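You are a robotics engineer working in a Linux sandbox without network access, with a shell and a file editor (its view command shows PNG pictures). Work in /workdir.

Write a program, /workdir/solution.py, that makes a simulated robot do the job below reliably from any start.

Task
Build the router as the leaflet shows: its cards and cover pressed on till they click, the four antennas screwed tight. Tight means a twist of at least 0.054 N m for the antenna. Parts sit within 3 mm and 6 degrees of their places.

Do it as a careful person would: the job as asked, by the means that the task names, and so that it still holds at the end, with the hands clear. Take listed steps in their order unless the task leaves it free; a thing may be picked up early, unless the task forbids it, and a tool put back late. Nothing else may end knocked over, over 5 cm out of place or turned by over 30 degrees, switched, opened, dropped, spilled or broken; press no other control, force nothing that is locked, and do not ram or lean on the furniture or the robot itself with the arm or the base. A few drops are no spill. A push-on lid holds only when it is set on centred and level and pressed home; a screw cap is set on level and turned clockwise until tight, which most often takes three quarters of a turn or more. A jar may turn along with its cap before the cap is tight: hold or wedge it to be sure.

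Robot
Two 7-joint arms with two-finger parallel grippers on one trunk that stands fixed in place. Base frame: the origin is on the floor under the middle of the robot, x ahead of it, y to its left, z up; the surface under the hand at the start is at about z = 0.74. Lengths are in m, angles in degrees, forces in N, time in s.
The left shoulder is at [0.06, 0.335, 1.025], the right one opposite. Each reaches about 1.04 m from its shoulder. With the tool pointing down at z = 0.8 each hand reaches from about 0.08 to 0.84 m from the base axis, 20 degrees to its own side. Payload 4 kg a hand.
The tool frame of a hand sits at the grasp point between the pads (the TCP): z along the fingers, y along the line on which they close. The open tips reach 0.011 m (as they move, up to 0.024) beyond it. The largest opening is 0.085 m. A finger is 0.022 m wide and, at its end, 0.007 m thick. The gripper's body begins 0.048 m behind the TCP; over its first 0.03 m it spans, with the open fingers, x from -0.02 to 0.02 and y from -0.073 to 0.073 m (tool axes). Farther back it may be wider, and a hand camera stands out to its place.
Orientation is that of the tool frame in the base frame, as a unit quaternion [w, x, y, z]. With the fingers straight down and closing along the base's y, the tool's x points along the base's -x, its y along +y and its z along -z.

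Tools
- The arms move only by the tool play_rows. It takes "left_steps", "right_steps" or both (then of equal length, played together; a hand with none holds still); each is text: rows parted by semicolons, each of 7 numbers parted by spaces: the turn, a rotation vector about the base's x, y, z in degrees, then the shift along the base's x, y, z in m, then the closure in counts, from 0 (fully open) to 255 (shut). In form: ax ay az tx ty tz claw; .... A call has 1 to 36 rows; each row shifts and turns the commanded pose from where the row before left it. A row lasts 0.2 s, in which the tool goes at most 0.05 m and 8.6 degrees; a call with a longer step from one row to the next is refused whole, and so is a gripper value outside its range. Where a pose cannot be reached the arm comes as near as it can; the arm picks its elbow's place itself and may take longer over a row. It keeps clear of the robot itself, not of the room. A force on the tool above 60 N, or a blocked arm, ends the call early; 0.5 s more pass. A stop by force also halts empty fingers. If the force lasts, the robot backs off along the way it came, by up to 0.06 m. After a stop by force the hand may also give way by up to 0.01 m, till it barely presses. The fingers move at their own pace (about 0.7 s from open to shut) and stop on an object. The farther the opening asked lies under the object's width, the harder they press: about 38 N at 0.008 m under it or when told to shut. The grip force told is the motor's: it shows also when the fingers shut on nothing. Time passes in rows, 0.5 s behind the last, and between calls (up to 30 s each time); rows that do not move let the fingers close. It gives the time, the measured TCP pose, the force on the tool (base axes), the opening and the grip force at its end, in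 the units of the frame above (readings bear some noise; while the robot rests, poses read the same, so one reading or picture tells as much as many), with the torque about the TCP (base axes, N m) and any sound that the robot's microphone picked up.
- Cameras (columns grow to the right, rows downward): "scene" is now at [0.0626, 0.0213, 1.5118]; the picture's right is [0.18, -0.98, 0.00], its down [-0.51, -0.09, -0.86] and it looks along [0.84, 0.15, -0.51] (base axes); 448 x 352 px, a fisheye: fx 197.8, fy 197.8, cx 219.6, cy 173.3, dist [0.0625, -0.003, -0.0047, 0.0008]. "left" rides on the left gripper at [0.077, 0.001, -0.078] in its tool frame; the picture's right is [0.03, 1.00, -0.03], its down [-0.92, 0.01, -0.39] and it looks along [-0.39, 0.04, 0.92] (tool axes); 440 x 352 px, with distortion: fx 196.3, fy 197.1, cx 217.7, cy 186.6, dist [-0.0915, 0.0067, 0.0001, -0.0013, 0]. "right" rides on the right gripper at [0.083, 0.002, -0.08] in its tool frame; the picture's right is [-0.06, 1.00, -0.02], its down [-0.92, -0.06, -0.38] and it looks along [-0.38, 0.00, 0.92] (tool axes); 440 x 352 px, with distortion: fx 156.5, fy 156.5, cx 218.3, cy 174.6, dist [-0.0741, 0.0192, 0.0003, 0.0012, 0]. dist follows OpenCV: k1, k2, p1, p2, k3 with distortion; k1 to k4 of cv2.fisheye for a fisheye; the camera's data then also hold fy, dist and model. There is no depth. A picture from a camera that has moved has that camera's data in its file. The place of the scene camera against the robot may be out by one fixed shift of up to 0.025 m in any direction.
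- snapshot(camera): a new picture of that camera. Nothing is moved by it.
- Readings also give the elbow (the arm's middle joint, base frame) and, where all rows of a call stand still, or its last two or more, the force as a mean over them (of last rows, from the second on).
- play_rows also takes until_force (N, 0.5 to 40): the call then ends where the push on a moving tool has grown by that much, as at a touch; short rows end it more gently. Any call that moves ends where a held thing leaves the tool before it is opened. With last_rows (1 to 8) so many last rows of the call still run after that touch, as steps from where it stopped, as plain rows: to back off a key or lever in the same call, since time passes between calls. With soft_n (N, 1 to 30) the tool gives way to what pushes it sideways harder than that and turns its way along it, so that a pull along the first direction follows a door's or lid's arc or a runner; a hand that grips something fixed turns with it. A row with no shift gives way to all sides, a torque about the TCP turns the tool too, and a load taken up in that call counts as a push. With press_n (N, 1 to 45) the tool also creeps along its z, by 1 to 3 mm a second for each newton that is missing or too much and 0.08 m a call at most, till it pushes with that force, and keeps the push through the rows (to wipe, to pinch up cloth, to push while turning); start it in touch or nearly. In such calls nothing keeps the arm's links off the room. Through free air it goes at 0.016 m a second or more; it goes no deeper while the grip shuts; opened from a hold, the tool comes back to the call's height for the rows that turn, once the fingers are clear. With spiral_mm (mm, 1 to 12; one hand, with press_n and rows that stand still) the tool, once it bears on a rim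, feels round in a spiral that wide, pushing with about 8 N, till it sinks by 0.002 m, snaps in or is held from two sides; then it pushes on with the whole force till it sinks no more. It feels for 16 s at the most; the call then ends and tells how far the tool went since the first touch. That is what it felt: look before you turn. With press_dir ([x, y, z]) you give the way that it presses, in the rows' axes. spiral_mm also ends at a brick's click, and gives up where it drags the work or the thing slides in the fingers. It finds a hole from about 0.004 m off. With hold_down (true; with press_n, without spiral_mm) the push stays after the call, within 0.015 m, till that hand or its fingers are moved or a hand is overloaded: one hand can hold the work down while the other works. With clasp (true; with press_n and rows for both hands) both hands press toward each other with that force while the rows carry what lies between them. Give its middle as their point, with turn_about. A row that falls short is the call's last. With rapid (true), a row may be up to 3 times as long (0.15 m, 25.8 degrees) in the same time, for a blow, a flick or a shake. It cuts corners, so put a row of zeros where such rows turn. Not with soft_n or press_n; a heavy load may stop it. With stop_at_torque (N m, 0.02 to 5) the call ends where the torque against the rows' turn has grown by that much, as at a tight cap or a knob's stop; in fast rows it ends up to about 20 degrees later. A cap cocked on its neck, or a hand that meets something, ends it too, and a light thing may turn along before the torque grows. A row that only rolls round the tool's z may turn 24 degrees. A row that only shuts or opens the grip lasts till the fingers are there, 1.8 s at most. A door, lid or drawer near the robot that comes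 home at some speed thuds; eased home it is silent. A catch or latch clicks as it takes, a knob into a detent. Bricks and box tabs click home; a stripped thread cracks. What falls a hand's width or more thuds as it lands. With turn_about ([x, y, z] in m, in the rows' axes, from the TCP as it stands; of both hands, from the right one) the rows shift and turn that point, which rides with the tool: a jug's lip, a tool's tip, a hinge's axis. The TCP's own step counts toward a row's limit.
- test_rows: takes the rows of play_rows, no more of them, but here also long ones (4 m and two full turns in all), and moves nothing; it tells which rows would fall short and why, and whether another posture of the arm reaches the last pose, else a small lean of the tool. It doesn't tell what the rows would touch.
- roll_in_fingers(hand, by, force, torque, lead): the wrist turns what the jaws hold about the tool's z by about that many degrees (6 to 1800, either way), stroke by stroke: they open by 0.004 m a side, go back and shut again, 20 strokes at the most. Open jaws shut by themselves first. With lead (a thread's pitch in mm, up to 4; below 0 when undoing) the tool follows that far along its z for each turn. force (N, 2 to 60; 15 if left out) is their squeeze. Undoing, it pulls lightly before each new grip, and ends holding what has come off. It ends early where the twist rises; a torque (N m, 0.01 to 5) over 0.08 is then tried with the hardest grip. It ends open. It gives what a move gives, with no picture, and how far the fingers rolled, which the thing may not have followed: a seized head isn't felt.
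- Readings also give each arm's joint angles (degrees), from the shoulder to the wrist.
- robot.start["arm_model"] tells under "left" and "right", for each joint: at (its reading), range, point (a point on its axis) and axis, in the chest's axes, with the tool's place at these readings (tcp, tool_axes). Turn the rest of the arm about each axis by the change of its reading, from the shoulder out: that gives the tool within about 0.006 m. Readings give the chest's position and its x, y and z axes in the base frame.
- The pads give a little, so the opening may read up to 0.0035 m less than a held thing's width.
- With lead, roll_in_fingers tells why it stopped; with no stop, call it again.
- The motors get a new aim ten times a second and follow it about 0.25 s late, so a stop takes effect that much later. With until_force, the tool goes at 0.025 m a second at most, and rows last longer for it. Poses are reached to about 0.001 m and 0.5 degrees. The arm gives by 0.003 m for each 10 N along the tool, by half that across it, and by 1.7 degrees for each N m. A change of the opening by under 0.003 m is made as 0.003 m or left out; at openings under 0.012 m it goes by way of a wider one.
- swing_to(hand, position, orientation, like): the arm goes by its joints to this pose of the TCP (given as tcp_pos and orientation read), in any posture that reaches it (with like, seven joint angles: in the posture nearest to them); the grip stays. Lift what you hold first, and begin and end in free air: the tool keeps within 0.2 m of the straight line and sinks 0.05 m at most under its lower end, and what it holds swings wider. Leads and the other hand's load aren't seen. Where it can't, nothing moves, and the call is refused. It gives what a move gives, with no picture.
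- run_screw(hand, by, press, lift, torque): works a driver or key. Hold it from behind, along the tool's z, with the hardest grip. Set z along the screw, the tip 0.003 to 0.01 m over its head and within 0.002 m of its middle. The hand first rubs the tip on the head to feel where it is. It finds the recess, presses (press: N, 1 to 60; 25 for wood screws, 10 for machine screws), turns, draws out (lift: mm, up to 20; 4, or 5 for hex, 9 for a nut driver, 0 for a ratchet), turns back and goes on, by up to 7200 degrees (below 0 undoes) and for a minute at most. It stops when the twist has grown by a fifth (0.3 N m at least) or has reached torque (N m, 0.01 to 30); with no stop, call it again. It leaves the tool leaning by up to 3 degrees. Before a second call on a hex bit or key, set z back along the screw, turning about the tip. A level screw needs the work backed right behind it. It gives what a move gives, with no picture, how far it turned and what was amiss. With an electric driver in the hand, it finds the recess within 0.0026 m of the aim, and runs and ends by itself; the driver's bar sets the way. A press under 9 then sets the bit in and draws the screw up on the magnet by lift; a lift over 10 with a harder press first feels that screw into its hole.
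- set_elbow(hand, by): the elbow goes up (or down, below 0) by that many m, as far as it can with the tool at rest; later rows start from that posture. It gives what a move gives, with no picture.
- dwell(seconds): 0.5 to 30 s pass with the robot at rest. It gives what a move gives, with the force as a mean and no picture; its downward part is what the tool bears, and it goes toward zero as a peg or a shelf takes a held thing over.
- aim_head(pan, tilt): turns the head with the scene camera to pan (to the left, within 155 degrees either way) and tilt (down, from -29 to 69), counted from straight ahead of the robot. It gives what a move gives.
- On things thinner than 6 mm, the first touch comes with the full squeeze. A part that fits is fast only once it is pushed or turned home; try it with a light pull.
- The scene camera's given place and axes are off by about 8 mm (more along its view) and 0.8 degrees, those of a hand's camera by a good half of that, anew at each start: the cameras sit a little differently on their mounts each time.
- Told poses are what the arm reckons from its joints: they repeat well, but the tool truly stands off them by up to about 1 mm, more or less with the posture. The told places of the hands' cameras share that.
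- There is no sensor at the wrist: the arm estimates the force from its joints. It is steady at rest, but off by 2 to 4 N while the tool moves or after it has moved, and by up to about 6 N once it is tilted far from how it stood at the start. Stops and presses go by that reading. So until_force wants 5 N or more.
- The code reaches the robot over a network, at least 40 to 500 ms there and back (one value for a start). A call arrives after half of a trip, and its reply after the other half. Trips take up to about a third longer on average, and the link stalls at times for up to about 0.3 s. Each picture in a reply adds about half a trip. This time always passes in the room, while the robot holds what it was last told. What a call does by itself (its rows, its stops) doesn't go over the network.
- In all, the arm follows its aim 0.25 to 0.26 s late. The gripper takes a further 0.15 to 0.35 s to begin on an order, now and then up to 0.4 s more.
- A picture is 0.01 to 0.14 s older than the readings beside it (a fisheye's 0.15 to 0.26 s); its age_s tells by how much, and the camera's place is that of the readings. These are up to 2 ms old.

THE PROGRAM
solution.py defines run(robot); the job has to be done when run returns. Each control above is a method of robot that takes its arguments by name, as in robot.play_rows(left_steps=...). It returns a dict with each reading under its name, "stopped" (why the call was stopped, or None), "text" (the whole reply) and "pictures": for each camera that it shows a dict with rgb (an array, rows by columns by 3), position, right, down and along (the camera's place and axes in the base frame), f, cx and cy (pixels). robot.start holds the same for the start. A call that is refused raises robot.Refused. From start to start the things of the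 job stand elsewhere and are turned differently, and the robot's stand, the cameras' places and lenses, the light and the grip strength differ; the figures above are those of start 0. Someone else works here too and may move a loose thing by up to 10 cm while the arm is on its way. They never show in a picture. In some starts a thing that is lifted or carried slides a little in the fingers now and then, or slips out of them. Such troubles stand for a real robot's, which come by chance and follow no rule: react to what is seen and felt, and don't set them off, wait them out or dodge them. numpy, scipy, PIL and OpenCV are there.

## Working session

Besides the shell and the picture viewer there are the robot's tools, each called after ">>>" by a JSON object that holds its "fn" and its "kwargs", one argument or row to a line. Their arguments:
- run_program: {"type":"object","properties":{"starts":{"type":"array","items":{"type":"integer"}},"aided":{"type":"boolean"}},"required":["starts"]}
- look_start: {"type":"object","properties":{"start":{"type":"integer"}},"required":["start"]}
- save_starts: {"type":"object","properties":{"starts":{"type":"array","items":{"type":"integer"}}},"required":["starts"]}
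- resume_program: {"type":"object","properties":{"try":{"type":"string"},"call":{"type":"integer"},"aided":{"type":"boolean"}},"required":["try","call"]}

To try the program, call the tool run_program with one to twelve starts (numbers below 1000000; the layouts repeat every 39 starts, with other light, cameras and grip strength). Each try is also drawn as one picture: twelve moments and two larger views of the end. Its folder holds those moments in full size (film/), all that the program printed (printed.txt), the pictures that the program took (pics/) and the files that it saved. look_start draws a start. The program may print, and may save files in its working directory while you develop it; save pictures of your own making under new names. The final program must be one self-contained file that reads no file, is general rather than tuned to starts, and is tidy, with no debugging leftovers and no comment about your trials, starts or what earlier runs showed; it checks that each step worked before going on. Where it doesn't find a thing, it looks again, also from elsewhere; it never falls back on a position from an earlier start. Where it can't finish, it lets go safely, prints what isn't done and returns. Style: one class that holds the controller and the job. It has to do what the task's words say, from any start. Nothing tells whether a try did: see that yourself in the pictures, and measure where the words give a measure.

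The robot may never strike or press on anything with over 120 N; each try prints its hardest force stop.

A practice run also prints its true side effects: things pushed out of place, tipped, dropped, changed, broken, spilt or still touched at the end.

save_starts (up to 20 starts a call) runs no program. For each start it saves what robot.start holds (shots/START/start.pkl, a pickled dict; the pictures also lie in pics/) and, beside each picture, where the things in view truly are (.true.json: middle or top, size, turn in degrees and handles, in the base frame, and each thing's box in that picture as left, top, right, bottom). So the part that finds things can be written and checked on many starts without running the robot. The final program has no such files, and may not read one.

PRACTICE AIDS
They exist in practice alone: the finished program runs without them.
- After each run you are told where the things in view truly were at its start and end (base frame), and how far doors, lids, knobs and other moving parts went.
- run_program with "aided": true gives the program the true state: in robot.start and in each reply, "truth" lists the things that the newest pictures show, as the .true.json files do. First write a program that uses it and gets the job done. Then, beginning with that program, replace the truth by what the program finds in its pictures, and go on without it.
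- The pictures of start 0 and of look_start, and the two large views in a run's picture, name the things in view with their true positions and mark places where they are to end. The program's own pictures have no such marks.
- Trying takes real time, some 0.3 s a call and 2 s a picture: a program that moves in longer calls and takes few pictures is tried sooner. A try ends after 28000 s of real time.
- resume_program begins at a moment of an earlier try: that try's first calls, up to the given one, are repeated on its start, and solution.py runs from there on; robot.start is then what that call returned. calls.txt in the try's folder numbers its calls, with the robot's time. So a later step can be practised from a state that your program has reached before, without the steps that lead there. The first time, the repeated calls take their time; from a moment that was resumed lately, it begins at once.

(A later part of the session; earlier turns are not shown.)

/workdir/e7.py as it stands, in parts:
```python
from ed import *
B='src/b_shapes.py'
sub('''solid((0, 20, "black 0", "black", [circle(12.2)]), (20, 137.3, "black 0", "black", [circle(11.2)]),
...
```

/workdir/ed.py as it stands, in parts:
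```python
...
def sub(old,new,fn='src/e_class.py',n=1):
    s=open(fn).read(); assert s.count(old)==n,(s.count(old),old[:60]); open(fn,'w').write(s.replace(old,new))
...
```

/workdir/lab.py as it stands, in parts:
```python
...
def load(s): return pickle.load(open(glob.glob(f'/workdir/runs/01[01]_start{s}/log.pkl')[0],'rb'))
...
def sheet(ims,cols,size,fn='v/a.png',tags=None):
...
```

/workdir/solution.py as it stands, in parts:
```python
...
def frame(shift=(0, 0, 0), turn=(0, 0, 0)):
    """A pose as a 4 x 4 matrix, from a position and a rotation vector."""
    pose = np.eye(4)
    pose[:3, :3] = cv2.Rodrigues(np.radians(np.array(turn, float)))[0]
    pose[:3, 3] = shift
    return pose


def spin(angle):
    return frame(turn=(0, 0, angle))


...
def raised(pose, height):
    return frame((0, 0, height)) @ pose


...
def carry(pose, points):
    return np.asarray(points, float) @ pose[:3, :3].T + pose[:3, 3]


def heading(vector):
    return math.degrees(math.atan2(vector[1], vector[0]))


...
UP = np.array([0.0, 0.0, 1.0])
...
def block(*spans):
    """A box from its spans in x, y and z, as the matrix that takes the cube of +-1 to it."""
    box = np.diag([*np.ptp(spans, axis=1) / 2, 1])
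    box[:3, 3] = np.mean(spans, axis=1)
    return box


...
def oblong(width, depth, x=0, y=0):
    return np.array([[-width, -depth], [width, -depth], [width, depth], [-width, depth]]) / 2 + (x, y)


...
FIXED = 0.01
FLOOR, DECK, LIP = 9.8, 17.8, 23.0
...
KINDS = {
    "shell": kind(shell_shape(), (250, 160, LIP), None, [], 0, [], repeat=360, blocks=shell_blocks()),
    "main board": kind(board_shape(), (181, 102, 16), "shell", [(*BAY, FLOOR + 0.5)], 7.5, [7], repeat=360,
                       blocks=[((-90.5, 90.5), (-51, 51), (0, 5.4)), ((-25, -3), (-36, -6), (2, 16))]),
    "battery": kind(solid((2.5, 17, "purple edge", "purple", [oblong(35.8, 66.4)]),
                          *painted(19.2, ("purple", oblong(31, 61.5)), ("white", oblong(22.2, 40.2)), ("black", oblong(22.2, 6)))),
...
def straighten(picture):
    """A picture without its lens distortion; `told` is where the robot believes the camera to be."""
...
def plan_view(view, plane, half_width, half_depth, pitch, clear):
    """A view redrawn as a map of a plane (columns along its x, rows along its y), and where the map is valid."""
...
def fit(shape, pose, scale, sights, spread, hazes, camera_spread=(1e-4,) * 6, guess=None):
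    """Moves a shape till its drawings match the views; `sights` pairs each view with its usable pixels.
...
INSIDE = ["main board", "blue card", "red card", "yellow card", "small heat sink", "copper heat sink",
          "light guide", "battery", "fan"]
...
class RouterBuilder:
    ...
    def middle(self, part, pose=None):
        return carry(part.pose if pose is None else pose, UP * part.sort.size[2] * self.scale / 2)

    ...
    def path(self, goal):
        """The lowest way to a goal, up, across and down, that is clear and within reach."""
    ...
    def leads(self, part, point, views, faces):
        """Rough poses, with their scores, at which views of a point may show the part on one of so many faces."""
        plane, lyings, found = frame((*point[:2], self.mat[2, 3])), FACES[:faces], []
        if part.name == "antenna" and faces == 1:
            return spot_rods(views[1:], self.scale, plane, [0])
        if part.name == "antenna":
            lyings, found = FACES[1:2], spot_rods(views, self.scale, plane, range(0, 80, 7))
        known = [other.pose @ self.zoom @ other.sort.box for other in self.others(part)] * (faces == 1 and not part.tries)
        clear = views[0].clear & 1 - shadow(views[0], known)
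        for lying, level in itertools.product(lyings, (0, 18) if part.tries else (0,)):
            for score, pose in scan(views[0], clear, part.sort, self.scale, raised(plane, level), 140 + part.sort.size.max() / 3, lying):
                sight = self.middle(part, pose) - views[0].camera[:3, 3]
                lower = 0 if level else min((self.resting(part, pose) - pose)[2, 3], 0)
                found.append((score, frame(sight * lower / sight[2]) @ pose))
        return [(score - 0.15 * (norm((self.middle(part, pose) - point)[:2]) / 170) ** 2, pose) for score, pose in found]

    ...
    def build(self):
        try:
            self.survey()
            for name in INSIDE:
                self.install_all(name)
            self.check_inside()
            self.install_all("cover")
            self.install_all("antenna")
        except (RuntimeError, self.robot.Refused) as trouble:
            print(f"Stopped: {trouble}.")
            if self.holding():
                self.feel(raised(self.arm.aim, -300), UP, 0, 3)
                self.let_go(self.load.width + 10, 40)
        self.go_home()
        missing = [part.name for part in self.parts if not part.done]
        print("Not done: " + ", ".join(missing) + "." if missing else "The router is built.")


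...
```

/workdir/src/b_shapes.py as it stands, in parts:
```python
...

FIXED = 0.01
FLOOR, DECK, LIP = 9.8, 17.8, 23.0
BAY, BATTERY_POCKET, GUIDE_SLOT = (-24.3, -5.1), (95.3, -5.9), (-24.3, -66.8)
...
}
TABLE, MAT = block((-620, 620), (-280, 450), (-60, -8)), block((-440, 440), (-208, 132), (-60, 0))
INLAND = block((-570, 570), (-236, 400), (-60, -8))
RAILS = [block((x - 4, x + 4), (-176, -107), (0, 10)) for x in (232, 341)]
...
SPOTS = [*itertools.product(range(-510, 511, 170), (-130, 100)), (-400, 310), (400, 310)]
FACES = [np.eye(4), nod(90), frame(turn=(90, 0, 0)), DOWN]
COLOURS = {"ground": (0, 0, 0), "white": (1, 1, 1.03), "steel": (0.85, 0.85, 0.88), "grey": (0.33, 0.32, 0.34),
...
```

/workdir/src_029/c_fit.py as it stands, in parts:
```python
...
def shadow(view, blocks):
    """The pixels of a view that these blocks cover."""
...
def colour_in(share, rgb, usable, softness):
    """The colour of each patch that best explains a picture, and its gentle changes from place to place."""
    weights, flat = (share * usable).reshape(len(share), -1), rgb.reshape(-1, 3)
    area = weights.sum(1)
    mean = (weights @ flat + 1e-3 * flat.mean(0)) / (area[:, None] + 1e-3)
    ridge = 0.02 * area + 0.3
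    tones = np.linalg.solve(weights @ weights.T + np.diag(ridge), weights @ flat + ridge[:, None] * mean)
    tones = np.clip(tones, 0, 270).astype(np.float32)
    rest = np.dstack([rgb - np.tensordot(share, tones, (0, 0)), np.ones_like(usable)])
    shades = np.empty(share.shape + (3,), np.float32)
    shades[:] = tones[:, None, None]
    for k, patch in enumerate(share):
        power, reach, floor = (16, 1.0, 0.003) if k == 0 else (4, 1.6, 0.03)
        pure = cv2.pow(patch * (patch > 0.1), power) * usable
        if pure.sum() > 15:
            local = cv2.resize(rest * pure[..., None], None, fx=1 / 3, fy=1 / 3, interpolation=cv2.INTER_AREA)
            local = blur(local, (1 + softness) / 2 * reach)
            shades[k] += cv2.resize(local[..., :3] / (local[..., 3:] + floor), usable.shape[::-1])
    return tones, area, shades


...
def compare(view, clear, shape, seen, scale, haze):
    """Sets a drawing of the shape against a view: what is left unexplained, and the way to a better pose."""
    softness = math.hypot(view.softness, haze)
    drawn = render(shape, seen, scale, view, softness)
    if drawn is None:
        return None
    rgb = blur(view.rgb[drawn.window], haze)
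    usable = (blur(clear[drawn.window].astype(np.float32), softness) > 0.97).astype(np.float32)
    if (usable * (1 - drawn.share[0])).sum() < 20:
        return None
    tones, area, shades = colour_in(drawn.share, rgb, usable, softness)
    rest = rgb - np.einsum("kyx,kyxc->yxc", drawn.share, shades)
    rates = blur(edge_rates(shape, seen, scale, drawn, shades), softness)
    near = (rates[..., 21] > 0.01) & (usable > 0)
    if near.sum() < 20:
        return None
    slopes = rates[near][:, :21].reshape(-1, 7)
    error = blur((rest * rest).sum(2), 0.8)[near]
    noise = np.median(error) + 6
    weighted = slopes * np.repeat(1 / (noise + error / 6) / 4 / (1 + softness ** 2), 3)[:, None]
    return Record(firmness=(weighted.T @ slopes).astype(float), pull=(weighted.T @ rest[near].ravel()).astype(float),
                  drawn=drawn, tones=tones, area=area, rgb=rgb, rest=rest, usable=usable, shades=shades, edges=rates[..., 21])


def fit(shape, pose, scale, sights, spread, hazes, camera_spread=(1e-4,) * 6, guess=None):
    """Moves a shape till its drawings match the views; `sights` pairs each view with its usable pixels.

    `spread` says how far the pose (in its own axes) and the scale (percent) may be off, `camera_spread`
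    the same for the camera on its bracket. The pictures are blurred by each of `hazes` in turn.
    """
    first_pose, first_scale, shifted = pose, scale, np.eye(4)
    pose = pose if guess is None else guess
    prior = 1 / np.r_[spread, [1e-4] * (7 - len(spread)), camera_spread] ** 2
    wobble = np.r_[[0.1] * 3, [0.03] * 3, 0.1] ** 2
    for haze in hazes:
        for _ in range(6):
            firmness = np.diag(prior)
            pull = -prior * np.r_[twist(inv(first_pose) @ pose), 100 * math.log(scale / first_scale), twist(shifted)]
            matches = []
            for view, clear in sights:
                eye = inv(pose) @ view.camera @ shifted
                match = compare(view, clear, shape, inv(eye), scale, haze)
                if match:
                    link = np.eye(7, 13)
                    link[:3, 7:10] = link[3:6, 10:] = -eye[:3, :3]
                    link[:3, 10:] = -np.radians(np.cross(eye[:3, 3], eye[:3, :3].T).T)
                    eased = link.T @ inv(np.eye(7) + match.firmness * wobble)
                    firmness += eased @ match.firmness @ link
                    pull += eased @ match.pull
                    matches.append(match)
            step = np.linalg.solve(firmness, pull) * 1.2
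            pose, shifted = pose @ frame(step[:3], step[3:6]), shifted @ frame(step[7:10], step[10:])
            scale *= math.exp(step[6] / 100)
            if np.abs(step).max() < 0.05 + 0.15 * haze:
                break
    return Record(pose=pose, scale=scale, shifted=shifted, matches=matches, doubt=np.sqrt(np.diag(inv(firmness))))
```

View /workdir/v/a.png

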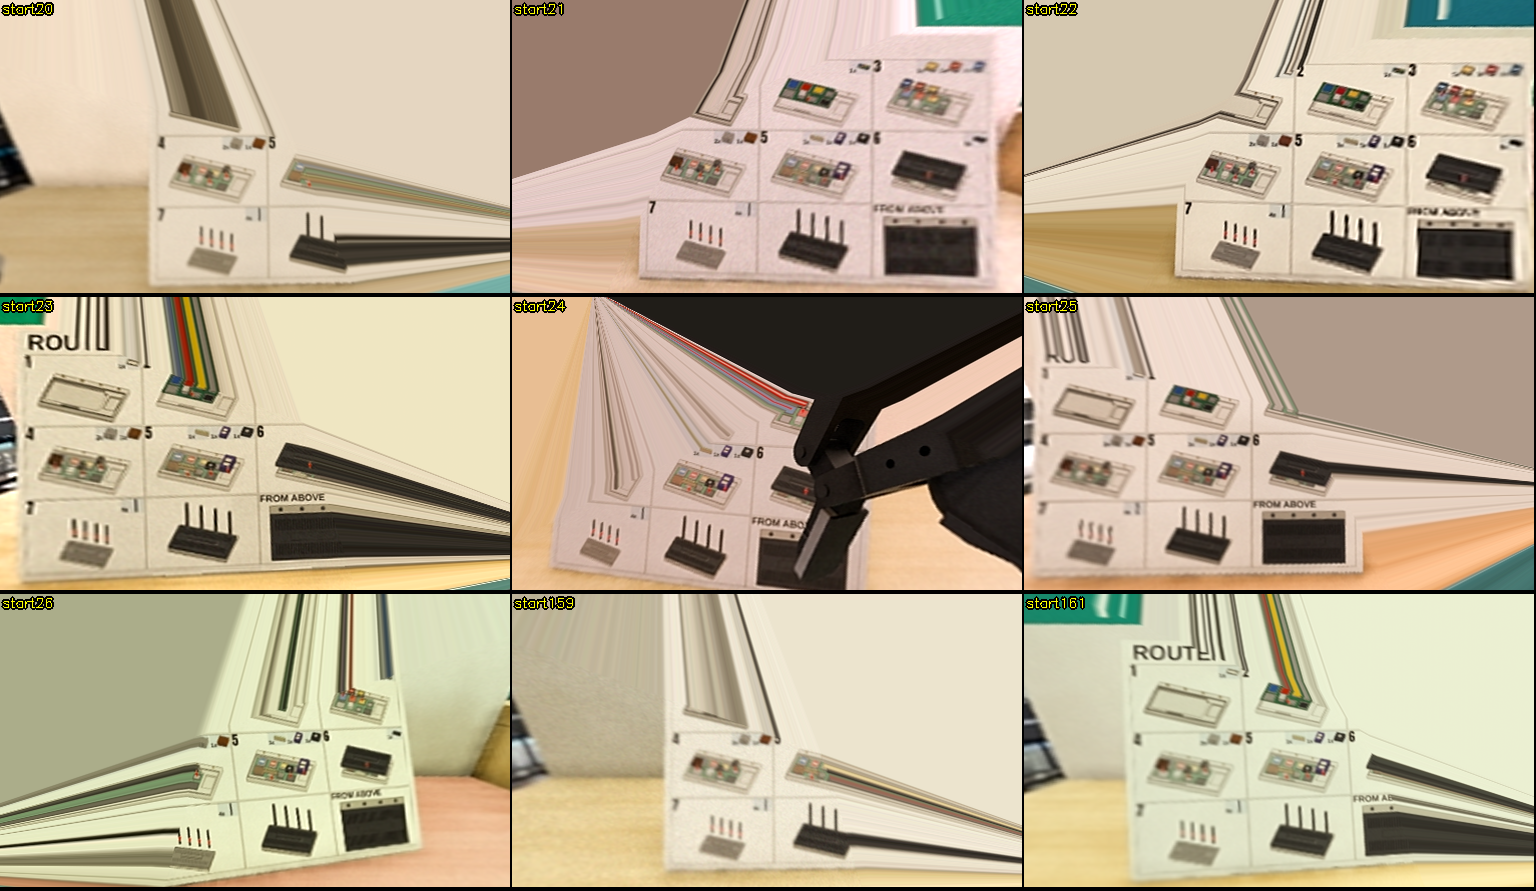

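```bash
cd /workdir && cp -r src src_031 && python - <<'E'
from ed import *
C='src/c_fit.py'
sub("camera_spread=(1e-4,) * 6, guess=None):","camera_spread=(1e-4,) * 6):",C)
sub("    pose = pose if guess is None else guess\n","",C)
sub("            matches = []\n","",C)
sub("                    matches.append(match)\n","",C)
sub(", matches=matches, doubt=np.sqrt(np.diag(inv(firmness))))",")",C)
sub("drawn=drawn, tones=tones, area=area, rgb=rgb, rest=rest, usable=usable, shades=shades, edges=rates[..., 21])","drawn=drawn, rgb=rgb, usable=usable, shades=shades)",C)
sub("    tones, area, shades = colour_in(","    shades = colour_in(",C)
sub("    return tones, area, shades\n","    return shades\n",C)
sub("best explains a picture, and its gentle changes","best explains a picture, with its gentle changes",C)
B='src/b_shapes.py'
sub("FIXED = 0.01\nFLOOR","# The router's parts at their nominal size, each in a frame under its middle.\nFIXED = 0.01\nFLOOR",B)
sub("}\nTABLE, MAT =","}\n\n# The bench, in the frame of the shell, which is clamped to the mat.\nTABLE, MAT =",B)
sub("INLAND","WITHIN_RIM",B); sub("INLAND","WITHIN_RIM")
sub("FACES = [np.eye(4)","\n# The ways a part can lie, and the colours of things as shares of the shell's white.\nFACES = [np.eye(4)",B)
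sub("        except (RuntimeError, self.robot.Refused) as trouble:","        except Exception as trouble:")
sub('''        clear = views[0].clear & 1 - shadow(views[0], known)
''','''        clear, half = views[0].clear & 1 - shadow(views[0], known), 140 + part.sort.size.max() / 3
''')
sub("raised(plane, level), 140 + part.sort.size.max() / 3, lying):","raised(plane, level), half, lying):")
sub('''        """Rough poses, with their scores, at which views of a point may show the part on one of so many faces."""''',
'''        """Rough poses, with their scores, at which views of a point may show the part on one of so many faces.

        What is seen beside the mat lies lower, and so farther along the line of sight.
        """''')
E
cat src/*.py > solution.py && python -c "import solution" && python chk.py; awk '{ if (length>m) m=length } END {print m, NR}' solution.py; grep -n -i "truth\|pickle\|open(\|debug\|print(\|trial" solution.py; grep -n "#" solution.py | cut -c1-120; python t73.py | head -3; cp solution.py final_032.py; md5sum solution.py
```

```text
138 1435
1425:            print(f"Stopped: {trouble}.")
1431:        print("Not done: " + ", ".join(missing) + "." if missing else "The router is built.")
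15:# ---------------------------------------------------------------- geometry
151:# ---------------------------------------------------------------- shapes
296:# The router's parts at their nominal size, each in a frame under its middle.
333:# The bench, in the frame of the shell, which is clamped to the mat.
342:# The ways a part can lie, and the colours of things as shares of the shell's white.
350:# ---------------------------------------------------------------- matching shapes to pictures
541:# ---------------------------------------------------------------- searching pictures
655:# ---------------------------------------------------------------- the controller and the job
680:    # ------------------------------------------------------------ what is where
760:    # ------------------------------------------------------------ moving
889:    # ------------------------------------------------------------ looking
1131:    # ------------------------------------------------------------ planning
1198:    # ------------------------------------------------------------ handling
1363:    # ------------------------------------------------------------ the job
029_start21
  look1 lead 0.64 err [-1. -1. -1.] T[400. 121.   1.] yaw 2 -> 0.59 err [-1. -1. -1.]  attruth 0.55
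  look2 lead 0.49 err [-3.  1. -0.] T[445.  18.  -7.] yaw 4 -> 0.44 err [-2.  0. -0.]  attruth 0.51
155021ef42e4aa52f370e2ea91143cb2  solution.py
```

>>> {"fn": "run_program", "kwargs": {
  "starts": [27,28,29,30,31,32,33,34,35,36,37,38]
}}

```text
start 27: the program ran to its end; ended at 1909 s after 885 calls; force stops 0; side effects: none; picture: runs/032_start27/film.png
truly, at the start (base frame, m): main board middle [0.557, -0.384, 0.764], turned 103.0 degrees; copper heat sink middle [0.635, -0.128, 0.765], turned 146.0 degrees; small heat sink middle [0.765, -0.152, 0.764], turned -47.0 degrees; small heat sink middle [0.681, -0.262, 0.764], turned 99.0 degrees; cooling fan middle [0.637, -0.358, 0.762], turned 149.0 degrees; backup battery middle [0.793, -0.367, 0.766], turned -115.0 degrees; light guide middle [0.808, -0.303, 0.758], turned 74.0 degrees; blue radio card middle [0.651, -0.195, 0.761], turned 53.0 degrees; red radio card middle [0.486, -0.191, 0.761], turned 28.0 degrees; yellow radio card middle [0.519, -0.24, 0.761], turned -5.0 degrees; router cover middle [0.586, 0.333, 0.771], turned -175.0 degrees; antenna middle [0.735, 0.441, 0.824], turned -63.0 degrees; antenna middle [0.732, 0.342, 0.824], turned 72.0 degrees; antenna middle [0.745, 0.291, 0.824], turned -65.0 degrees; antenna middle [0.728, 0.242, 0.824], turned -90.0 degrees; teal router board middle [0.634, 0.05, 0.759], turned -90.0 degrees
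truly, at the end (base frame, m): router cover middle [0.663, 0.049, 0.789], turned 89.0 degrees; antenna middle [0.741, 0.139, 0.842], turned -67.0 degrees; antenna middle [0.741, 0.079, 0.842], turned 81.0 degrees; antenna middle [0.74, 0.019, 0.842], turned -69.0 degrees; antenna middle [0.739, -0.041, 0.842], turned -81.0 degrees
The router is built.

start 28: the program ran to its end; ended at 1954 s after 910 calls; force stops 0; side effects: none; picture: runs/032_start28/film.png
truly, at the start (base frame, m): main board middle [0.45, -0.163, 0.759], turned -174.0 degrees; copper heat sink middle [0.579, -0.339, 0.749], turned -95.0 degrees; small heat sink middle [0.667, -0.223, 0.755], turned 124.0 degrees; small heat sink middle [0.582, -0.21, 0.755], turned 172.0 degrees; cooling fan middle [0.563, -0.271, 0.754], turned -88.0 degrees; backup battery middle [0.644, -0.261, 0.757], turned 58.0 degrees; light guide middle [0.718, -0.149, 0.757], turned 99.0 degrees; blue radio card middle [0.675, -0.13, 0.752], turned 112.0 degrees; red radio card middle [0.381, -0.048, 0.749], turned -43.0 degrees; yellow radio card middle [0.738, -0.3, 0.749], turned 0.0 degrees; router cover middle [0.485, 0.385, 0.763], turned -91.0 degrees; antenna middle [0.622, 0.487, 0.815], turned -126.0 degrees; antenna middle [0.658, 0.408, 0.815], turned 4.0 degrees; antenna middle [0.647, 0.376, 0.815], turned 34.0 degrees; antenna middle [0.645, 0.3, 0.815], turned -89.0 degrees; teal router board middle [0.557, 0.106, 0.751], turned -89.0 degrees
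truly, at the end (base frame, m): router cover middle [0.586, 0.107, 0.78], turned 91.0 degrees; antenna middle [0.661, 0.199, 0.833], turned -32.0 degrees; antenna middle [0.662, 0.139, 0.833], turned 115.0 degrees; antenna middle [0.663, 0.079, 0.833], turned 98.0 degrees; antenna middle [0.664, 0.019, 0.833], turned 17.0 degrees
The router is built.

start 29: the program ran to its end; ended at 2258 s after 913 calls; force stops 0; side effects: none; picture: runs/032_start29/film.png
truly, at the start (base frame, m): main board middle [0.564, -0.205, 0.766], turned 76.0 degrees; copper heat sink middle [0.734, -0.179, 0.76], turned -93.0 degrees; small heat sink middle [0.663, -0.315, 0.759], turned 75.0 degrees; small heat sink middle [0.532, -0.372, 0.751], turned -178.0 degrees; cooling fan middle [0.703, -0.256, 0.757], turned -7.0 degrees; backup battery middle [0.791, -0.254, 0.761], turned -140.0 degrees; light guide middle [0.791, -0.291, 0.761], turned -28.0 degrees; blue radio card middle [0.672, -0.153, 0.756], turned 59.0 degrees; red radio card middle [0.664, -0.095, 0.756], turned 123.0 degrees; yellow radio card middle [0.491, -0.076, 0.753], turned -141.0 degrees; router cover middle [0.529, 0.385, 0.766], turned -7.0 degrees; antenna middle [0.682, 0.477, 0.818], turned 149.0 degrees; antenna middle [0.701, 0.401, 0.818], turned -20.0 degrees; antenna middle [0.687, 0.344, 0.818], turned -54.0 degrees; antenna middle [0.715, 0.285, 0.818], turned -83.0 degrees; teal router board middle [0.647, 0.089, 0.755], turned -83.0 degrees
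truly, at the end (base frame, m): router cover middle [0.675, 0.091, 0.783], turned -84.0 degrees; antenna middle [0.74, 0.187, 0.835], turned 47.0 degrees; antenna middle [0.747, 0.129, 0.835], turned -122.0 degrees; antenna middle [0.753, 0.071, 0.835], turned -151.0 degrees; antenna middle [0.76, 0.013, 0.835], turned 174.0 degrees
The router is built.

start 30: the program ran to its end; ended at 1816 s after 835 calls; force stops 0; side effects: none; picture: runs/032_start30/film.png
truly, at the start (base frame, m): main board middle [0.438, -0.463, 0.755], turned 37.0 degrees; copper heat sink middle [0.684, -0.548, 0.746], turned -133.0 degrees; small heat sink middle [0.722, -0.375, 0.745], turned -36.0 degrees; small heat sink middle [0.585, -0.354, 0.752], turned -66.0 degrees; cooling fan middle [0.564, -0.438, 0.751], turned 40.0 degrees; backup battery middle [0.658, -0.313, 0.754], turned 146.0 degrees; light guide middle [0.6, -0.288, 0.755], turned 174.0 degrees; blue radio card middle [0.436, -0.243, 0.749], turned 0.0 degrees; red radio card middle [0.528, -0.284, 0.749], turned 67.0 degrees; yellow radio card middle [0.665, -0.426, 0.749], turned -159.0 degrees; router cover middle [0.539, 0.188, 0.76], turned -98.0 degrees; antenna middle [0.702, 0.26, 0.811], turned 50.0 degrees; antenna middle [0.678, 0.188, 0.811], turned 113.0 degrees; antenna middle [0.677, 0.134, 0.811], turned -88.0 degrees; antenna middle [0.684, 0.087, 0.811], turned -96.0 degrees; router shell middle [0.613, -0.094, 0.757], turned -96.0 degrees
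truly, at the end (base frame, m): router cover middle [0.603, -0.092, 0.777], turned -96.0 degrees; antenna middle [0.687, -0.013, 0.828], turned 118.0 degrees; antenna middle [0.681, -0.071, 0.828], turned -160.0 degrees; antenna middle [0.675, -0.129, 0.828], turned 11.0 degrees; antenna middle [0.669, -0.187, 0.828], turned -12.0 degrees
The router is built.

start 31: the program ran to its end; ended at 1857 s after 833 calls; force stops 0; side effects: none; picture: runs/032_start31/film.png
truly, at the start (base frame, m): main board middle [0.464, -0.458, 0.749], turned -156.0 degrees; copper heat sink middle [0.51, -0.226, 0.75], turned 10.0 degrees; small heat sink middle [0.698, -0.431, 0.749], turned 22.0 degrees; small heat sink middle [0.456, -0.237, 0.749], turned -110.0 degrees; cooling fan middle [0.57, -0.408, 0.747], turned -92.0 degrees; backup battery middle [0.721, -0.361, 0.751], turned 2.0 degrees; light guide middle [0.63, -0.508, 0.743], turned -152.0 degrees; blue radio card middle [0.467, -0.297, 0.746], turned -66.0 degrees; red radio card middle [0.628, -0.367, 0.746], turned 83.0 degrees; yellow radio card middle [0.671, -0.245, 0.746], turned 46.0 degrees; router cover middle [0.445, 0.286, 0.757], turned 17.0 degrees; antenna middle [0.597, 0.385, 0.811], turned 84.0 degrees; antenna middle [0.625, 0.295, 0.811], turned -75.0 degrees; antenna middle [0.599, 0.216, 0.811], turned 91.0 degrees; antenna middle [0.616, 0.177, 0.811], turned -86.0 degrees; teal router board middle [0.535, -0.027, 0.744], turned -86.0 degrees
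truly, at the end (base frame, m): router cover middle [0.564, -0.025, 0.775], turned -86.0 degrees; antenna middle [0.637, 0.072, 0.829], turned 108.0 degrees; antenna middle [0.641, 0.011, 0.829], turned -51.0 degrees; antenna middle [0.645, -0.051, 0.829], turned 131.0 degrees; antenna middle [0.649, -0.112, 0.829], turned -63.0 degrees
The router is built.

start 32: the program ran to its end; ended at 1815 s after 807 calls; force stops 0; side effects: none; picture: runs/032_start32/film.png
truly, at the start (base frame, m): main board middle [0.417, -0.289, 0.763], turned 129.0 degrees; copper heat sink middle [0.593, -0.228, 0.757], turned -65.0 degrees; small heat sink middle [0.611, -0.409, 0.756], turned -36.0 degrees; small heat sink middle [0.601, -0.462, 0.756], turned 35.0 degrees; cooling fan middle [0.664, -0.383, 0.754], turned -170.0 degrees; backup battery middle [0.699, -0.509, 0.75], turned -78.0 degrees; light guide middle [0.585, -0.371, 0.758], turned -167.0 degrees; blue radio card middle [0.458, -0.479, 0.753], turned -166.0 degrees; red radio card middle [0.692, -0.216, 0.753], turned 14.0 degrees; yellow radio card middle [0.521, -0.44, 0.753], turned 171.0 degrees; router cover middle [0.492, 0.231, 0.764], turned -95.0 degrees; antenna middle [0.641, 0.322, 0.817], turned -157.0 degrees; antenna middle [0.626, 0.256, 0.817], turned 8.0 degrees; antenna middle [0.636, 0.178, 0.817], turned 2.0 degrees; antenna middle [0.648, 0.135, 0.817], turned -93.0 degrees; router shell middle [0.586, -0.057, 0.761], turned -93.0 degrees
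truly, at the end (base frame, m): router cover middle [0.575, -0.057, 0.781], turned -93.0 degrees; antenna middle [0.658, 0.03, 0.835], turned 123.0 degrees; antenna middle [0.655, -0.03, 0.835], turned -56.0 degrees; antenna middle [0.652, -0.091, 0.835], turned -76.0 degrees; antenna middle [0.649, -0.151, 0.835], turned -172.0 degrees
The router is built.

start 33: the program ran to its end; ended at 2079 s after 921 calls; force stops 0; side effects: none; picture: runs/032_start33/film.png
truly, at the start (base frame, m): main board middle [0.402, -0.265, 0.753], turned 92.0 degrees; copper heat sink middle [0.572, -0.338, 0.748], turned 149.0 degrees; small heat sink middle [0.546, -0.44, 0.739], turned 19.0 degrees; small heat sink middle [0.654, -0.244, 0.746], turned 86.0 degrees; cooling fan middle [0.584, -0.262, 0.745], turned 108.0 degrees; backup battery middle [0.673, -0.442, 0.745], turned 2.0 degrees; light guide middle [0.526, -0.234, 0.749], turned -123.0 degrees; blue radio card middle [0.629, -0.324, 0.744], turned 168.0 degrees; red radio card middle [0.525, -0.165, 0.744], turned -137.0 degrees; yellow radio card middle [0.495, -0.361, 0.744], turned 137.0 degrees; router cover middle [0.462, 0.273, 0.754], turned -94.0 degrees; antenna middle [0.619, 0.356, 0.805], turned -92.0 degrees; antenna middle [0.617, 0.298, 0.805], turned -92.0 degrees; antenna middle [0.615, 0.24, 0.805], turned 94.0 degrees; antenna middle [0.613, 0.183, 0.805], turned -92.0 degrees; router shell middle [0.555, -0.001, 0.752], turned -92.0 degrees
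truly, at the end (base frame, m): router cover middle [0.544, 0.0, 0.771], turned -92.0 degrees; antenna middle [0.622, 0.083, 0.822], turned -105.0 degrees; antenna middle [0.62, 0.026, 0.822], turned -119.0 degrees; antenna middle [0.618, -0.032, 0.822], turned 82.0 degrees; antenna middle [0.615, -0.09, 0.822], turned -105.0 degrees
The router is built.

start 34: the program ran to its end; ended at 1791 s after 788 calls; force stops 0; side effects: none; picture: runs/032_start34/film.png
truly, at the start (base frame, m): main board middle [0.396, -0.375, 0.754], turned 52.0 degrees; copper heat sink middle [0.518, -0.339, 0.748], turned 71.0 degrees; small heat sink middle [0.626, -0.417, 0.747], turned 142.0 degrees; small heat sink middle [0.402, -0.245, 0.747], turned 68.0 degrees; cooling fan middle [0.537, -0.418, 0.746], turned 62.0 degrees; backup battery middle [0.655, -0.487, 0.749], turned 132.0 degrees; light guide middle [0.493, -0.512, 0.746], turned 91.0 degrees; blue radio card middle [0.69, -0.319, 0.742], turned 54.0 degrees; red radio card middle [0.603, -0.328, 0.744], turned 53.0 degrees; yellow radio card middle [0.701, -0.432, 0.737], turned -109.0 degrees; router cover middle [0.451, 0.189, 0.754], turned -91.0 degrees; antenna middle [0.59, 0.261, 0.805], turned -22.0 degrees; antenna middle [0.594, 0.198, 0.805], turned 152.0 degrees; antenna middle [0.618, 0.144, 0.805], turned -17.0 degrees; antenna middle [0.606, 0.105, 0.805], turned -89.0 degrees; teal router board middle [0.519, -0.082, 0.743], turned -89.0 degrees
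truly, at the end (base frame, m): router cover middle [0.547, -0.081, 0.771], turned -90.0 degrees; antenna middle [0.621, 0.007, 0.822], turned -12.0 degrees; antenna middle [0.621, -0.051, 0.822], turned 162.0 degrees; antenna middle [0.622, -0.109, 0.822], turned -22.0 degrees; antenna middle [0.622, -0.167, 0.822], turned -93.0 degrees
The router is built.

start 35: the program ran to its end; ended at 2215 s after 865 calls; force stops 0; side effects: none; picture: runs/032_start35/film.png
truly, at the start (base frame, m): main board middle [0.459, -0.365, 0.765], turned 57.0 degrees; copper heat sink middle [0.632, -0.376, 0.763], turned -162.0 degrees; small heat sink middle [0.657, -0.307, 0.762], turned -74.0 degrees; small heat sink middle [0.554, -0.132, 0.762], turned 152.0 degrees; cooling fan middle [0.707, -0.289, 0.76], turned -82.0 degrees; backup battery middle [0.701, -0.383, 0.764], turned 162.0 degrees; light guide middle [0.486, -0.233, 0.764], turned 7.0 degrees; blue radio card middle [0.62, -0.246, 0.759], turned 171.0 degrees; red radio card middle [0.629, -0.159, 0.759], turned -9.0 degrees; yellow radio card middle [0.557, -0.372, 0.759], turned 5.0 degrees; router cover middle [0.542, 0.325, 0.77], turned -97.0 degrees; antenna middle [0.685, 0.362, 0.824], turned 112.0 degrees; antenna middle [0.719, 0.28, 0.824], turned 29.0 degrees; antenna middle [0.698, 0.221, 0.824], turned -95.0 degrees; teal router board middle [0.587, 0.032, 0.758], turned -95.0 degrees; router shell middle [0.627, 0.029, 0.767], turned -95.0 degrees
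truly, at the end (base frame, m): router cover middle [0.616, 0.029, 0.788], turned 85.0 degrees; antenna middle [0.703, 0.115, 0.842], turned 37.0 degrees; antenna middle [0.698, 0.053, 0.842], turned 111.0 degrees; antenna middle [0.693, -0.008, 0.842], turned 13.0 degrees; antenna middle [0.688, -0.069, 0.842], turned -97.0 degrees
The router is built.

start 36: the program ran to its end; ended at 2028 s after 835 calls; force stops 0; side effects: none; picture: runs/032_start36/film.png
truly, at the start (base frame, m): main board middle [0.493, -0.168, 0.756], turned 77.0 degrees; copper heat sink middle [0.599, -0.38, 0.742], turned -97.0 degrees; small heat sink middle [0.799, -0.236, 0.741], turned -7.0 degrees; small heat sink middle [0.747, -0.106, 0.748], turned -173.0 degrees; cooling fan middle [0.615, -0.303, 0.747], turned 15.0 degrees; backup battery middle [0.81, -0.334, 0.747], turned -42.0 degrees; light guide middle [0.746, -0.204, 0.751], turned 77.0 degrees; blue radio card middle [0.612, -0.159, 0.746], turned -22.0 degrees; red radio card middle [0.624, -0.087, 0.746], turned 71.0 degrees; yellow radio card middle [0.699, -0.161, 0.746], turned 15.0 degrees; router cover middle [0.49, 0.334, 0.756], turned -86.0 degrees; antenna middle [0.636, 0.458, 0.808], turned 124.0 degrees; antenna middle [0.626, 0.388, 0.808], turned -43.0 degrees; antenna middle [0.633, 0.347, 0.808], turned 90.0 degrees; antenna middle [0.656, 0.266, 0.808], turned -84.0 degrees; teal router board middle [0.587, 0.067, 0.744], turned -84.0 degrees
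truly, at the end (base frame, m): router cover middle [0.614, 0.069, 0.773], turned -84.0 degrees; antenna middle [0.68, 0.166, 0.825], turned -132.0 degrees; antenna middle [0.686, 0.107, 0.825], turned 61.0 degrees; antenna middle [0.693, 0.049, 0.825], turned -166.0 degrees; antenna middle [0.7, -0.01, 0.825], turned 19.0 degrees
The router is built.

start 37: the program ran to its end; ended at 1819 s after 805 calls; force stops 0; side effects: none; picture: runs/032_start37/film.png
truly, at the start (base frame, m): main board middle [0.413, -0.235, 0.764], turned -103.0 degrees; copper heat sink middle [0.543, -0.151, 0.759], turned 169.0 degrees; small heat sink middle [0.62, -0.264, 0.758], turned -139.0 degrees; small heat sink middle [0.534, -0.208, 0.758], turned 25.0 degrees; cooling fan middle [0.549, -0.308, 0.756], turned 160.0 degrees; backup battery middle [0.703, -0.385, 0.752], turned 79.0 degrees; light guide middle [0.691, -0.247, 0.76], turned 50.0 degrees; blue radio card middle [0.385, -0.071, 0.753], turned 52.0 degrees; red radio card middle [0.474, -0.362, 0.752], turned 93.0 degrees; yellow radio card middle [0.685, -0.17, 0.755], turned -133.0 degrees; router cover middle [0.509, 0.348, 0.765], turned -94.0 degrees; antenna middle [0.649, 0.442, 0.818], turned -50.0 degrees; antenna middle [0.684, 0.369, 0.818], turned -2.0 degrees; antenna middle [0.676, 0.298, 0.818], turned -4.0 degrees; antenna middle [0.664, 0.255, 0.818], turned -92.0 degrees; router shell middle [0.603, 0.066, 0.763], turned -92.0 degrees
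truly, at the end (base frame, m): router cover middle [0.593, 0.067, 0.783], turned 88.0 degrees; antenna middle [0.674, 0.153, 0.835], turned -72.0 degrees; antenna middle [0.671, 0.094, 0.835], turned -9.0 degrees; antenna middle [0.669, 0.034, 0.835], turned -25.0 degrees; antenna middle [0.666, -0.025, 0.835], turned -98.0 degrees
The router is built.

start 38: the program ran to its end; ended at 2364 s after 913 calls; force stops 0; side effects: none; picture: runs/032_start38/film.png
truly, at the start (base frame, m): main board middle [0.383, -0.467, 0.759], turned -99.0 degrees; copper heat sink middle [0.631, -0.383, 0.756], turned 16.0 degrees; small heat sink middle [0.517, -0.397, 0.754], turned 43.0 degrees; small heat sink middle [0.44, -0.302, 0.754], turned -108.0 degrees; cooling fan middle [0.561, -0.389, 0.753], turned -60.0 degrees; backup battery middle [0.631, -0.581, 0.753], turned -13.0 degrees; light guide middle [0.622, -0.45, 0.757], turned -173.0 degrees; blue radio card middle [0.579, -0.329, 0.751], turned 93.0 degrees; red radio card middle [0.368, -0.043, 0.751], turned -24.0 degrees; yellow radio card middle [0.463, -0.478, 0.751], turned -167.0 degrees; router cover middle [0.484, 0.17, 0.762], turned -99.0 degrees; antenna middle [0.642, 0.258, 0.814], turned -45.0 degrees; antenna middle [0.629, 0.197, 0.814], turned 61.0 degrees; antenna middle [0.637, 0.151, 0.814], turned -86.0 degrees; antenna middle [0.631, 0.065, 0.814], turned -97.0 degrees; teal router board middle [0.518, -0.115, 0.75], turned -97.0 degrees
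truly, at the end (base frame, m): router cover middle [0.545, -0.118, 0.779], turned -97.0 degrees; antenna middle [0.632, -0.038, 0.832], turned -21.0 degrees; antenna middle [0.625, -0.097, 0.832], turned 104.0 degrees; antenna middle [0.618, -0.157, 0.832], turned -46.0 degrees; antenna middle [0.611, -0.216, 0.832], turned -54.0 degrees; router shell middle [0.557, -0.119, 0.76], turned -97.0 degrees; teal router board middle [0.518, -0.115, 0.75], turned -97.0 degrees
The router is built.
```

```bash
cd /workdir; ls runs/032_start27 runs/032_start27/film | tr '\n' ' '; ls runs/032_start27/pics | wc -l; ls runs/032_start27/pics | sed -n '1,6p'; cat runs/032_start27/pics/$(ls runs/032_start27/pics | grep json | tail -1) | head -c 700; echo; sed -n 80,90p runs/032_start27/calls.txt | cut -c1-160; for d in runs/032_*; do echo -n "${d##*t}:$(grep -c snapshot $d/calls.txt) "; done
```

```text
runs/032_start27: calls.txt film film.png pics printed.txt solution.py  runs/032_start27/film: 00_0s.png 01_62s.png 02_115s.png 03_223s.png 04_313s.png 05_481s.png 06_661s.png 07_952s.png 08_1115s.png 09_1374s.png 10_1610s.png 11_1909s.png 312
000_left.json
000_left.png
000_right.json
000_right.png
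000_scene.json
000_scene.png
{"position": [0.6414, 0.0699, 1.0359], "right": [-0.2658, -0.8598, -0.436], "down": [-0.9386, 0.3339, -0.0865], "along": [0.2199, 0.3863, -0.8958], "f": 149.0, "cx": 216.5, "cy": 165.6, "fy": 148.9, "dist": [-0.024, 0.0155, -0.0002, -0.0002, 0], "model": "radial", "age_s": 0.033}
80 201.4 s play_rows
81 207.6 s play_rows
82 207.9 s snapshot
83 210.2 s play_rows
84 212.2 s play_rows
85 214.1 s play_rows
86 216.1 s play_rows
87 218.2 s play_rows
88 220.4 s play_rows
89 223.4 s play_rows
90 224.8 s play_rows
27:153 28:180 29:162 30:156 31:161 32:153 33:185 34:153 35:164 36:156 37:156 38:185 
```

```bash
cd /workdir && md5sum solution.py && cat > t76.py <<'E'
from lab import *
import json
# cover xyz yaw, antennas xyz, start height of cover and antenna (true values from the reply)
D={27:((663,49,789,89),[(741,139,842),(741,79,842),(740,19,842),(739,-41,842)],771,824),
28:((586,107,780,91),[(661,199,833),(662,139,833),(663,79,833),(664,19,833)],763,815),
29:((675,91,783,-84),[(740,187,835),(747,129,835),(753,71,835),(760,13,835)],766,818),
30:((603,-92,777,-96),[(687,-13,828),(681,-71,828),(675,-129,828),(669,-187,828)],760,811),
31:((564,-25,775,-86),[(637,72,829),(641,11,829),(645,-51,829),(649,-112,829)],757,811),
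32:((575,-57,781,-93),[(658,30,835),(655,-30,835),(652,-91,835),(649,-151,835)],764,817),
33:((544,0,771,-92),[(622,83,822),(620,26,822),(618,-32,822),(615,-90,822)],754,805),
34:((547,-81,771,-90),[(621,7,822),(621,-51,822),(622,-109,822),(622,-167,822)],754,805),
35:((616,29,788,85),[(703,115,842),(698,53,842),(693,-8,842),(688,-69,842)],770,824),
36:((614,69,773,-84),[(680,166,825),(686,107,825),(693,49,825),(700,-10,825)],756,808),
37:((593,67,783,88),[(674,153,835),(671,94,835),(669,34,835),(666,-25,835)],765,818),
38:((545,-118,779,-97),[(632,-38,832),(625,-97,832),(618,-157,832),(611,-216,832)],762,814)}
def shots(s):
    out=[]
    for j in sorted(glob.glob(f'runs/032_start{s}/pics/*.json'),key=lambda f:int(os.path.basename(f).split('_')[0])):
        if '000_' not in j: d=json.load(open(j)); d['fn']=j[:-4]+'png'; out.append(d)
    return out
def vw(d):
    v=straighten({**d,'rgb':cv2.imread(d['fn'])[:,:,::-1]}); return v
def shellpose(s):
    c,A,cz,az=D[s]; A=np.array(A,float); k=norm(A[3]-A[0])/186; yaw=heading(A[3]-A[0])
    return frame((*A.mean(0)[:2],cz-15.5*k))@spin(yaw)@frame((0,-67.7*k,0)),k
if __name__=='__main__':
  ims=[];tags=[]
  for s,(c,A,cz,az) in D.items():
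    S,k=shellpose(s); P=shots(s); mid=carry(S,UP*11)
    def aimed(d):
        e=mid-np.array(d['position'])*1000; return 203<norm(e)<260 and norm(e[:2])<75 and abs(np.degrees(np.arccos(e@d['along']/norm(e)))-10)<4.5
    # the check of the inside: the last picture of the open shell from above before the cover is looked at
    n=[i for i,d in enumerate(P) if i>60 and aimed(d) and i<len(P)-38][-1]
    views=[vw(d) for d in P[n:n+3]]
    sh=KINDS['shell'].shape
    def free(v,S): return v.clear&1-shadow(v,[S@np.diag([k,k,k,1])@block((-117,117),(-74,49),(10,26))])&(np.arange(v.clear.shape[0])[:,None]<250).astype(np.uint8)
    f=fit(sh,S,k,[(v,free(v,S)) for v in views],(.3,.3,1,FIXED,FIXED,.2),(5,3,1.5,.5),(5,5,8,.6,.6,.6)); S=f.pose
    for v in views: v.camera=v.told@f.shifted
    im,_=plan_view(views[0],raised(S,23*k),130,88,0.52,views[0].clear); im=np.ascontiguousarray(np.clip(im/np.percentile(im,98)*240,0,255)[::-1]).astype(np.uint8)
    B=frame(np.array(KINDS['main board'].seats[0])*k)
    for name in INSIDE[1:]:
        K=KINDS[name]
        for seat in K.seats:
            q=carry((B if K.base=='main board' else np.eye(4)),np.array(seat)*k)
            r=oblong(*(K.size[:2]*k+6),*q[:2]); cv2.polylines(im,[np.int32(np.c_[r[:,0]+130,88-r[:,1]]/0.52+.5)],True,(255,0,255),1)
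    ims.append(im);tags.append('%d #%d'%(s,n))
    e=carry(inv(shellpose(s)[0]),np.array(c[:3],float))[:2]-(0,-12.2*k)
    print(s,'k %.3f'%k,'cover off',e.round(1),'yaw %.1f'%math.remainder(c[3]-heading(S[:,0]),180),'rise %.1f'%(c[2]-cz-DECK*k),'antenna rise',[round(a[2]-az-DECK*k,1) for a in A][0],'pitch',norm(np.diff(np.array(A),axis=0),axis=1).round(1))
  sheet(ims,3,(500,340),'v/a.png',tags)
E
python t76.py
```

```text
155021ef42e4aa52f370e2ea91143cb2  solution.pyTraceback (most recent call last):
  File "/workdir/t76.py", line 33, in <module>
    n=[i for i,d in enumerate(P) if i>60 and aimed(d) and i<len(P)-38][-1]
      ~~~~~~~~~~~~~~~~~~~~~~~~~~~~~~~~~~~~~~~~~~~~~~~~~~~~~~~~~~~~~~~~^^^^
IndexError: list index out of range
```

View /workdir/v/a.png

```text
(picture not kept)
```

```bash
cd /workdir && python - <<'E'
from t76 import *
for s in (27,28):
    S,k=shellpose(s); P=shots(s); mid=carry(S,UP*11); print(len(P))
    for i,d in enumerate(P):
        e=mid-np.array(d['position'])*1000
        if i>60 and abs(norm(e)-210)<5: print(s,i,os.path.basename(d['fn']),e.round(),round(np.degrees(np.arccos(e@d['along']/norm(e)))))
E
```

```text
153
27 80 299_right.png [  96.  106. -147.] 70
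27 99 387_right.png [   7.   92. -188.] 39
27 110 434_right.png [   1.   -2. -211.] 16
27 111 437_right.png [ -25.  105. -180.] 16
27 112 439_right.png [  85.  -73. -179.] 16
180
28 63 222_left.png [ -30. -131. -155.] 16
28 66 229_left.png [ -28. -107. -174.] 9
28 112 424_right.png [ 105. -117. -142.] 17
28 126 489_right.png [   5.   94. -187.] 37
28 137 533_right.png [   0.    0. -209.] 14
28 138 535_right.png [ -39.  103. -178.] 14
28 139 537_right.png [  94.  -59. -179.] 14
```

```bash
cd /workdir && python - <<'E'
s=open('t76.py').read()
s=s.replace("203<norm(e)<260 and norm(e[:2])<75 and abs(np.degrees(np.arccos(e@d['along']/norm(e)))-10)<4.5","203<norm(e)<217 and norm(e[:2])<65 and abs(np.degrees(np.arccos(e@d['along']/norm(e)))-12)<9")
open('t76.py','w').write(s)
E
rm v/a.png; python t76.py
```

```text
27 k 0.968 cover off [0.9 0.1] yaw -0.5 rise 0.8 antenna rise 0.8 pitch [60. 60. 60.]
28 k 0.968 cover off [0.7 0.8] yaw 0.1 rise -0.2 antenna rise 0.8 pitch [60. 60. 60.]
29 k 0.942 cover off [ 0.4 -0.3] yaw -0.6 rise 0.2 antenna rise 0.2 pitch [58.4 58.3 58.4]
30 k 0.940 cover off [-0.2 -0.3] yaw -0.4 rise 0.3 antenna rise 0.3 pitch [58.3 58.3 58.3]
31 k 0.991 cover off [-0.2  0.1] yaw 0.2 rise 0.4 antenna rise 0.4 pitch [61.1 62.1 61.1]
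32 k 0.974 cover off [ 0.4 -0.7] yaw -0.6 rise -0.3 antenna rise 0.7 pitch [60.1 61.1 60.1]
33 k 0.931 cover off [-0.2 -0.4] yaw 0.2 rise 0.4 antenna rise 0.4 pitch [57.  58.  58.1]
34 k 0.935 cover off [0.6 0.2] yaw -0.5 rise 0.3 antenna rise 0.3 pitch [58. 58. 58.]
35 k 0.993 cover off [ 0.2 -0.4] yaw -0.4 rise 0.3 antenna rise 0.3 pitch [62.2 61.2 61.2]
36 k 0.952 cover off [ 0.4 -0.2] yaw -0.6 rise 0.0 antenna rise 0.0 pitch [59.3 58.4 59.4]
37 k 0.958 cover off [ 0.5 -0.5] yaw 0.4 rise 0.9 antenna rise -0.1 pitch [59.1 60.  59.1]
38 k 0.964 cover off [ 0. -0.] yaw -0.4 rise -0.2 antenna rise 0.8 pitch [59.4 60.4 59.4]
```

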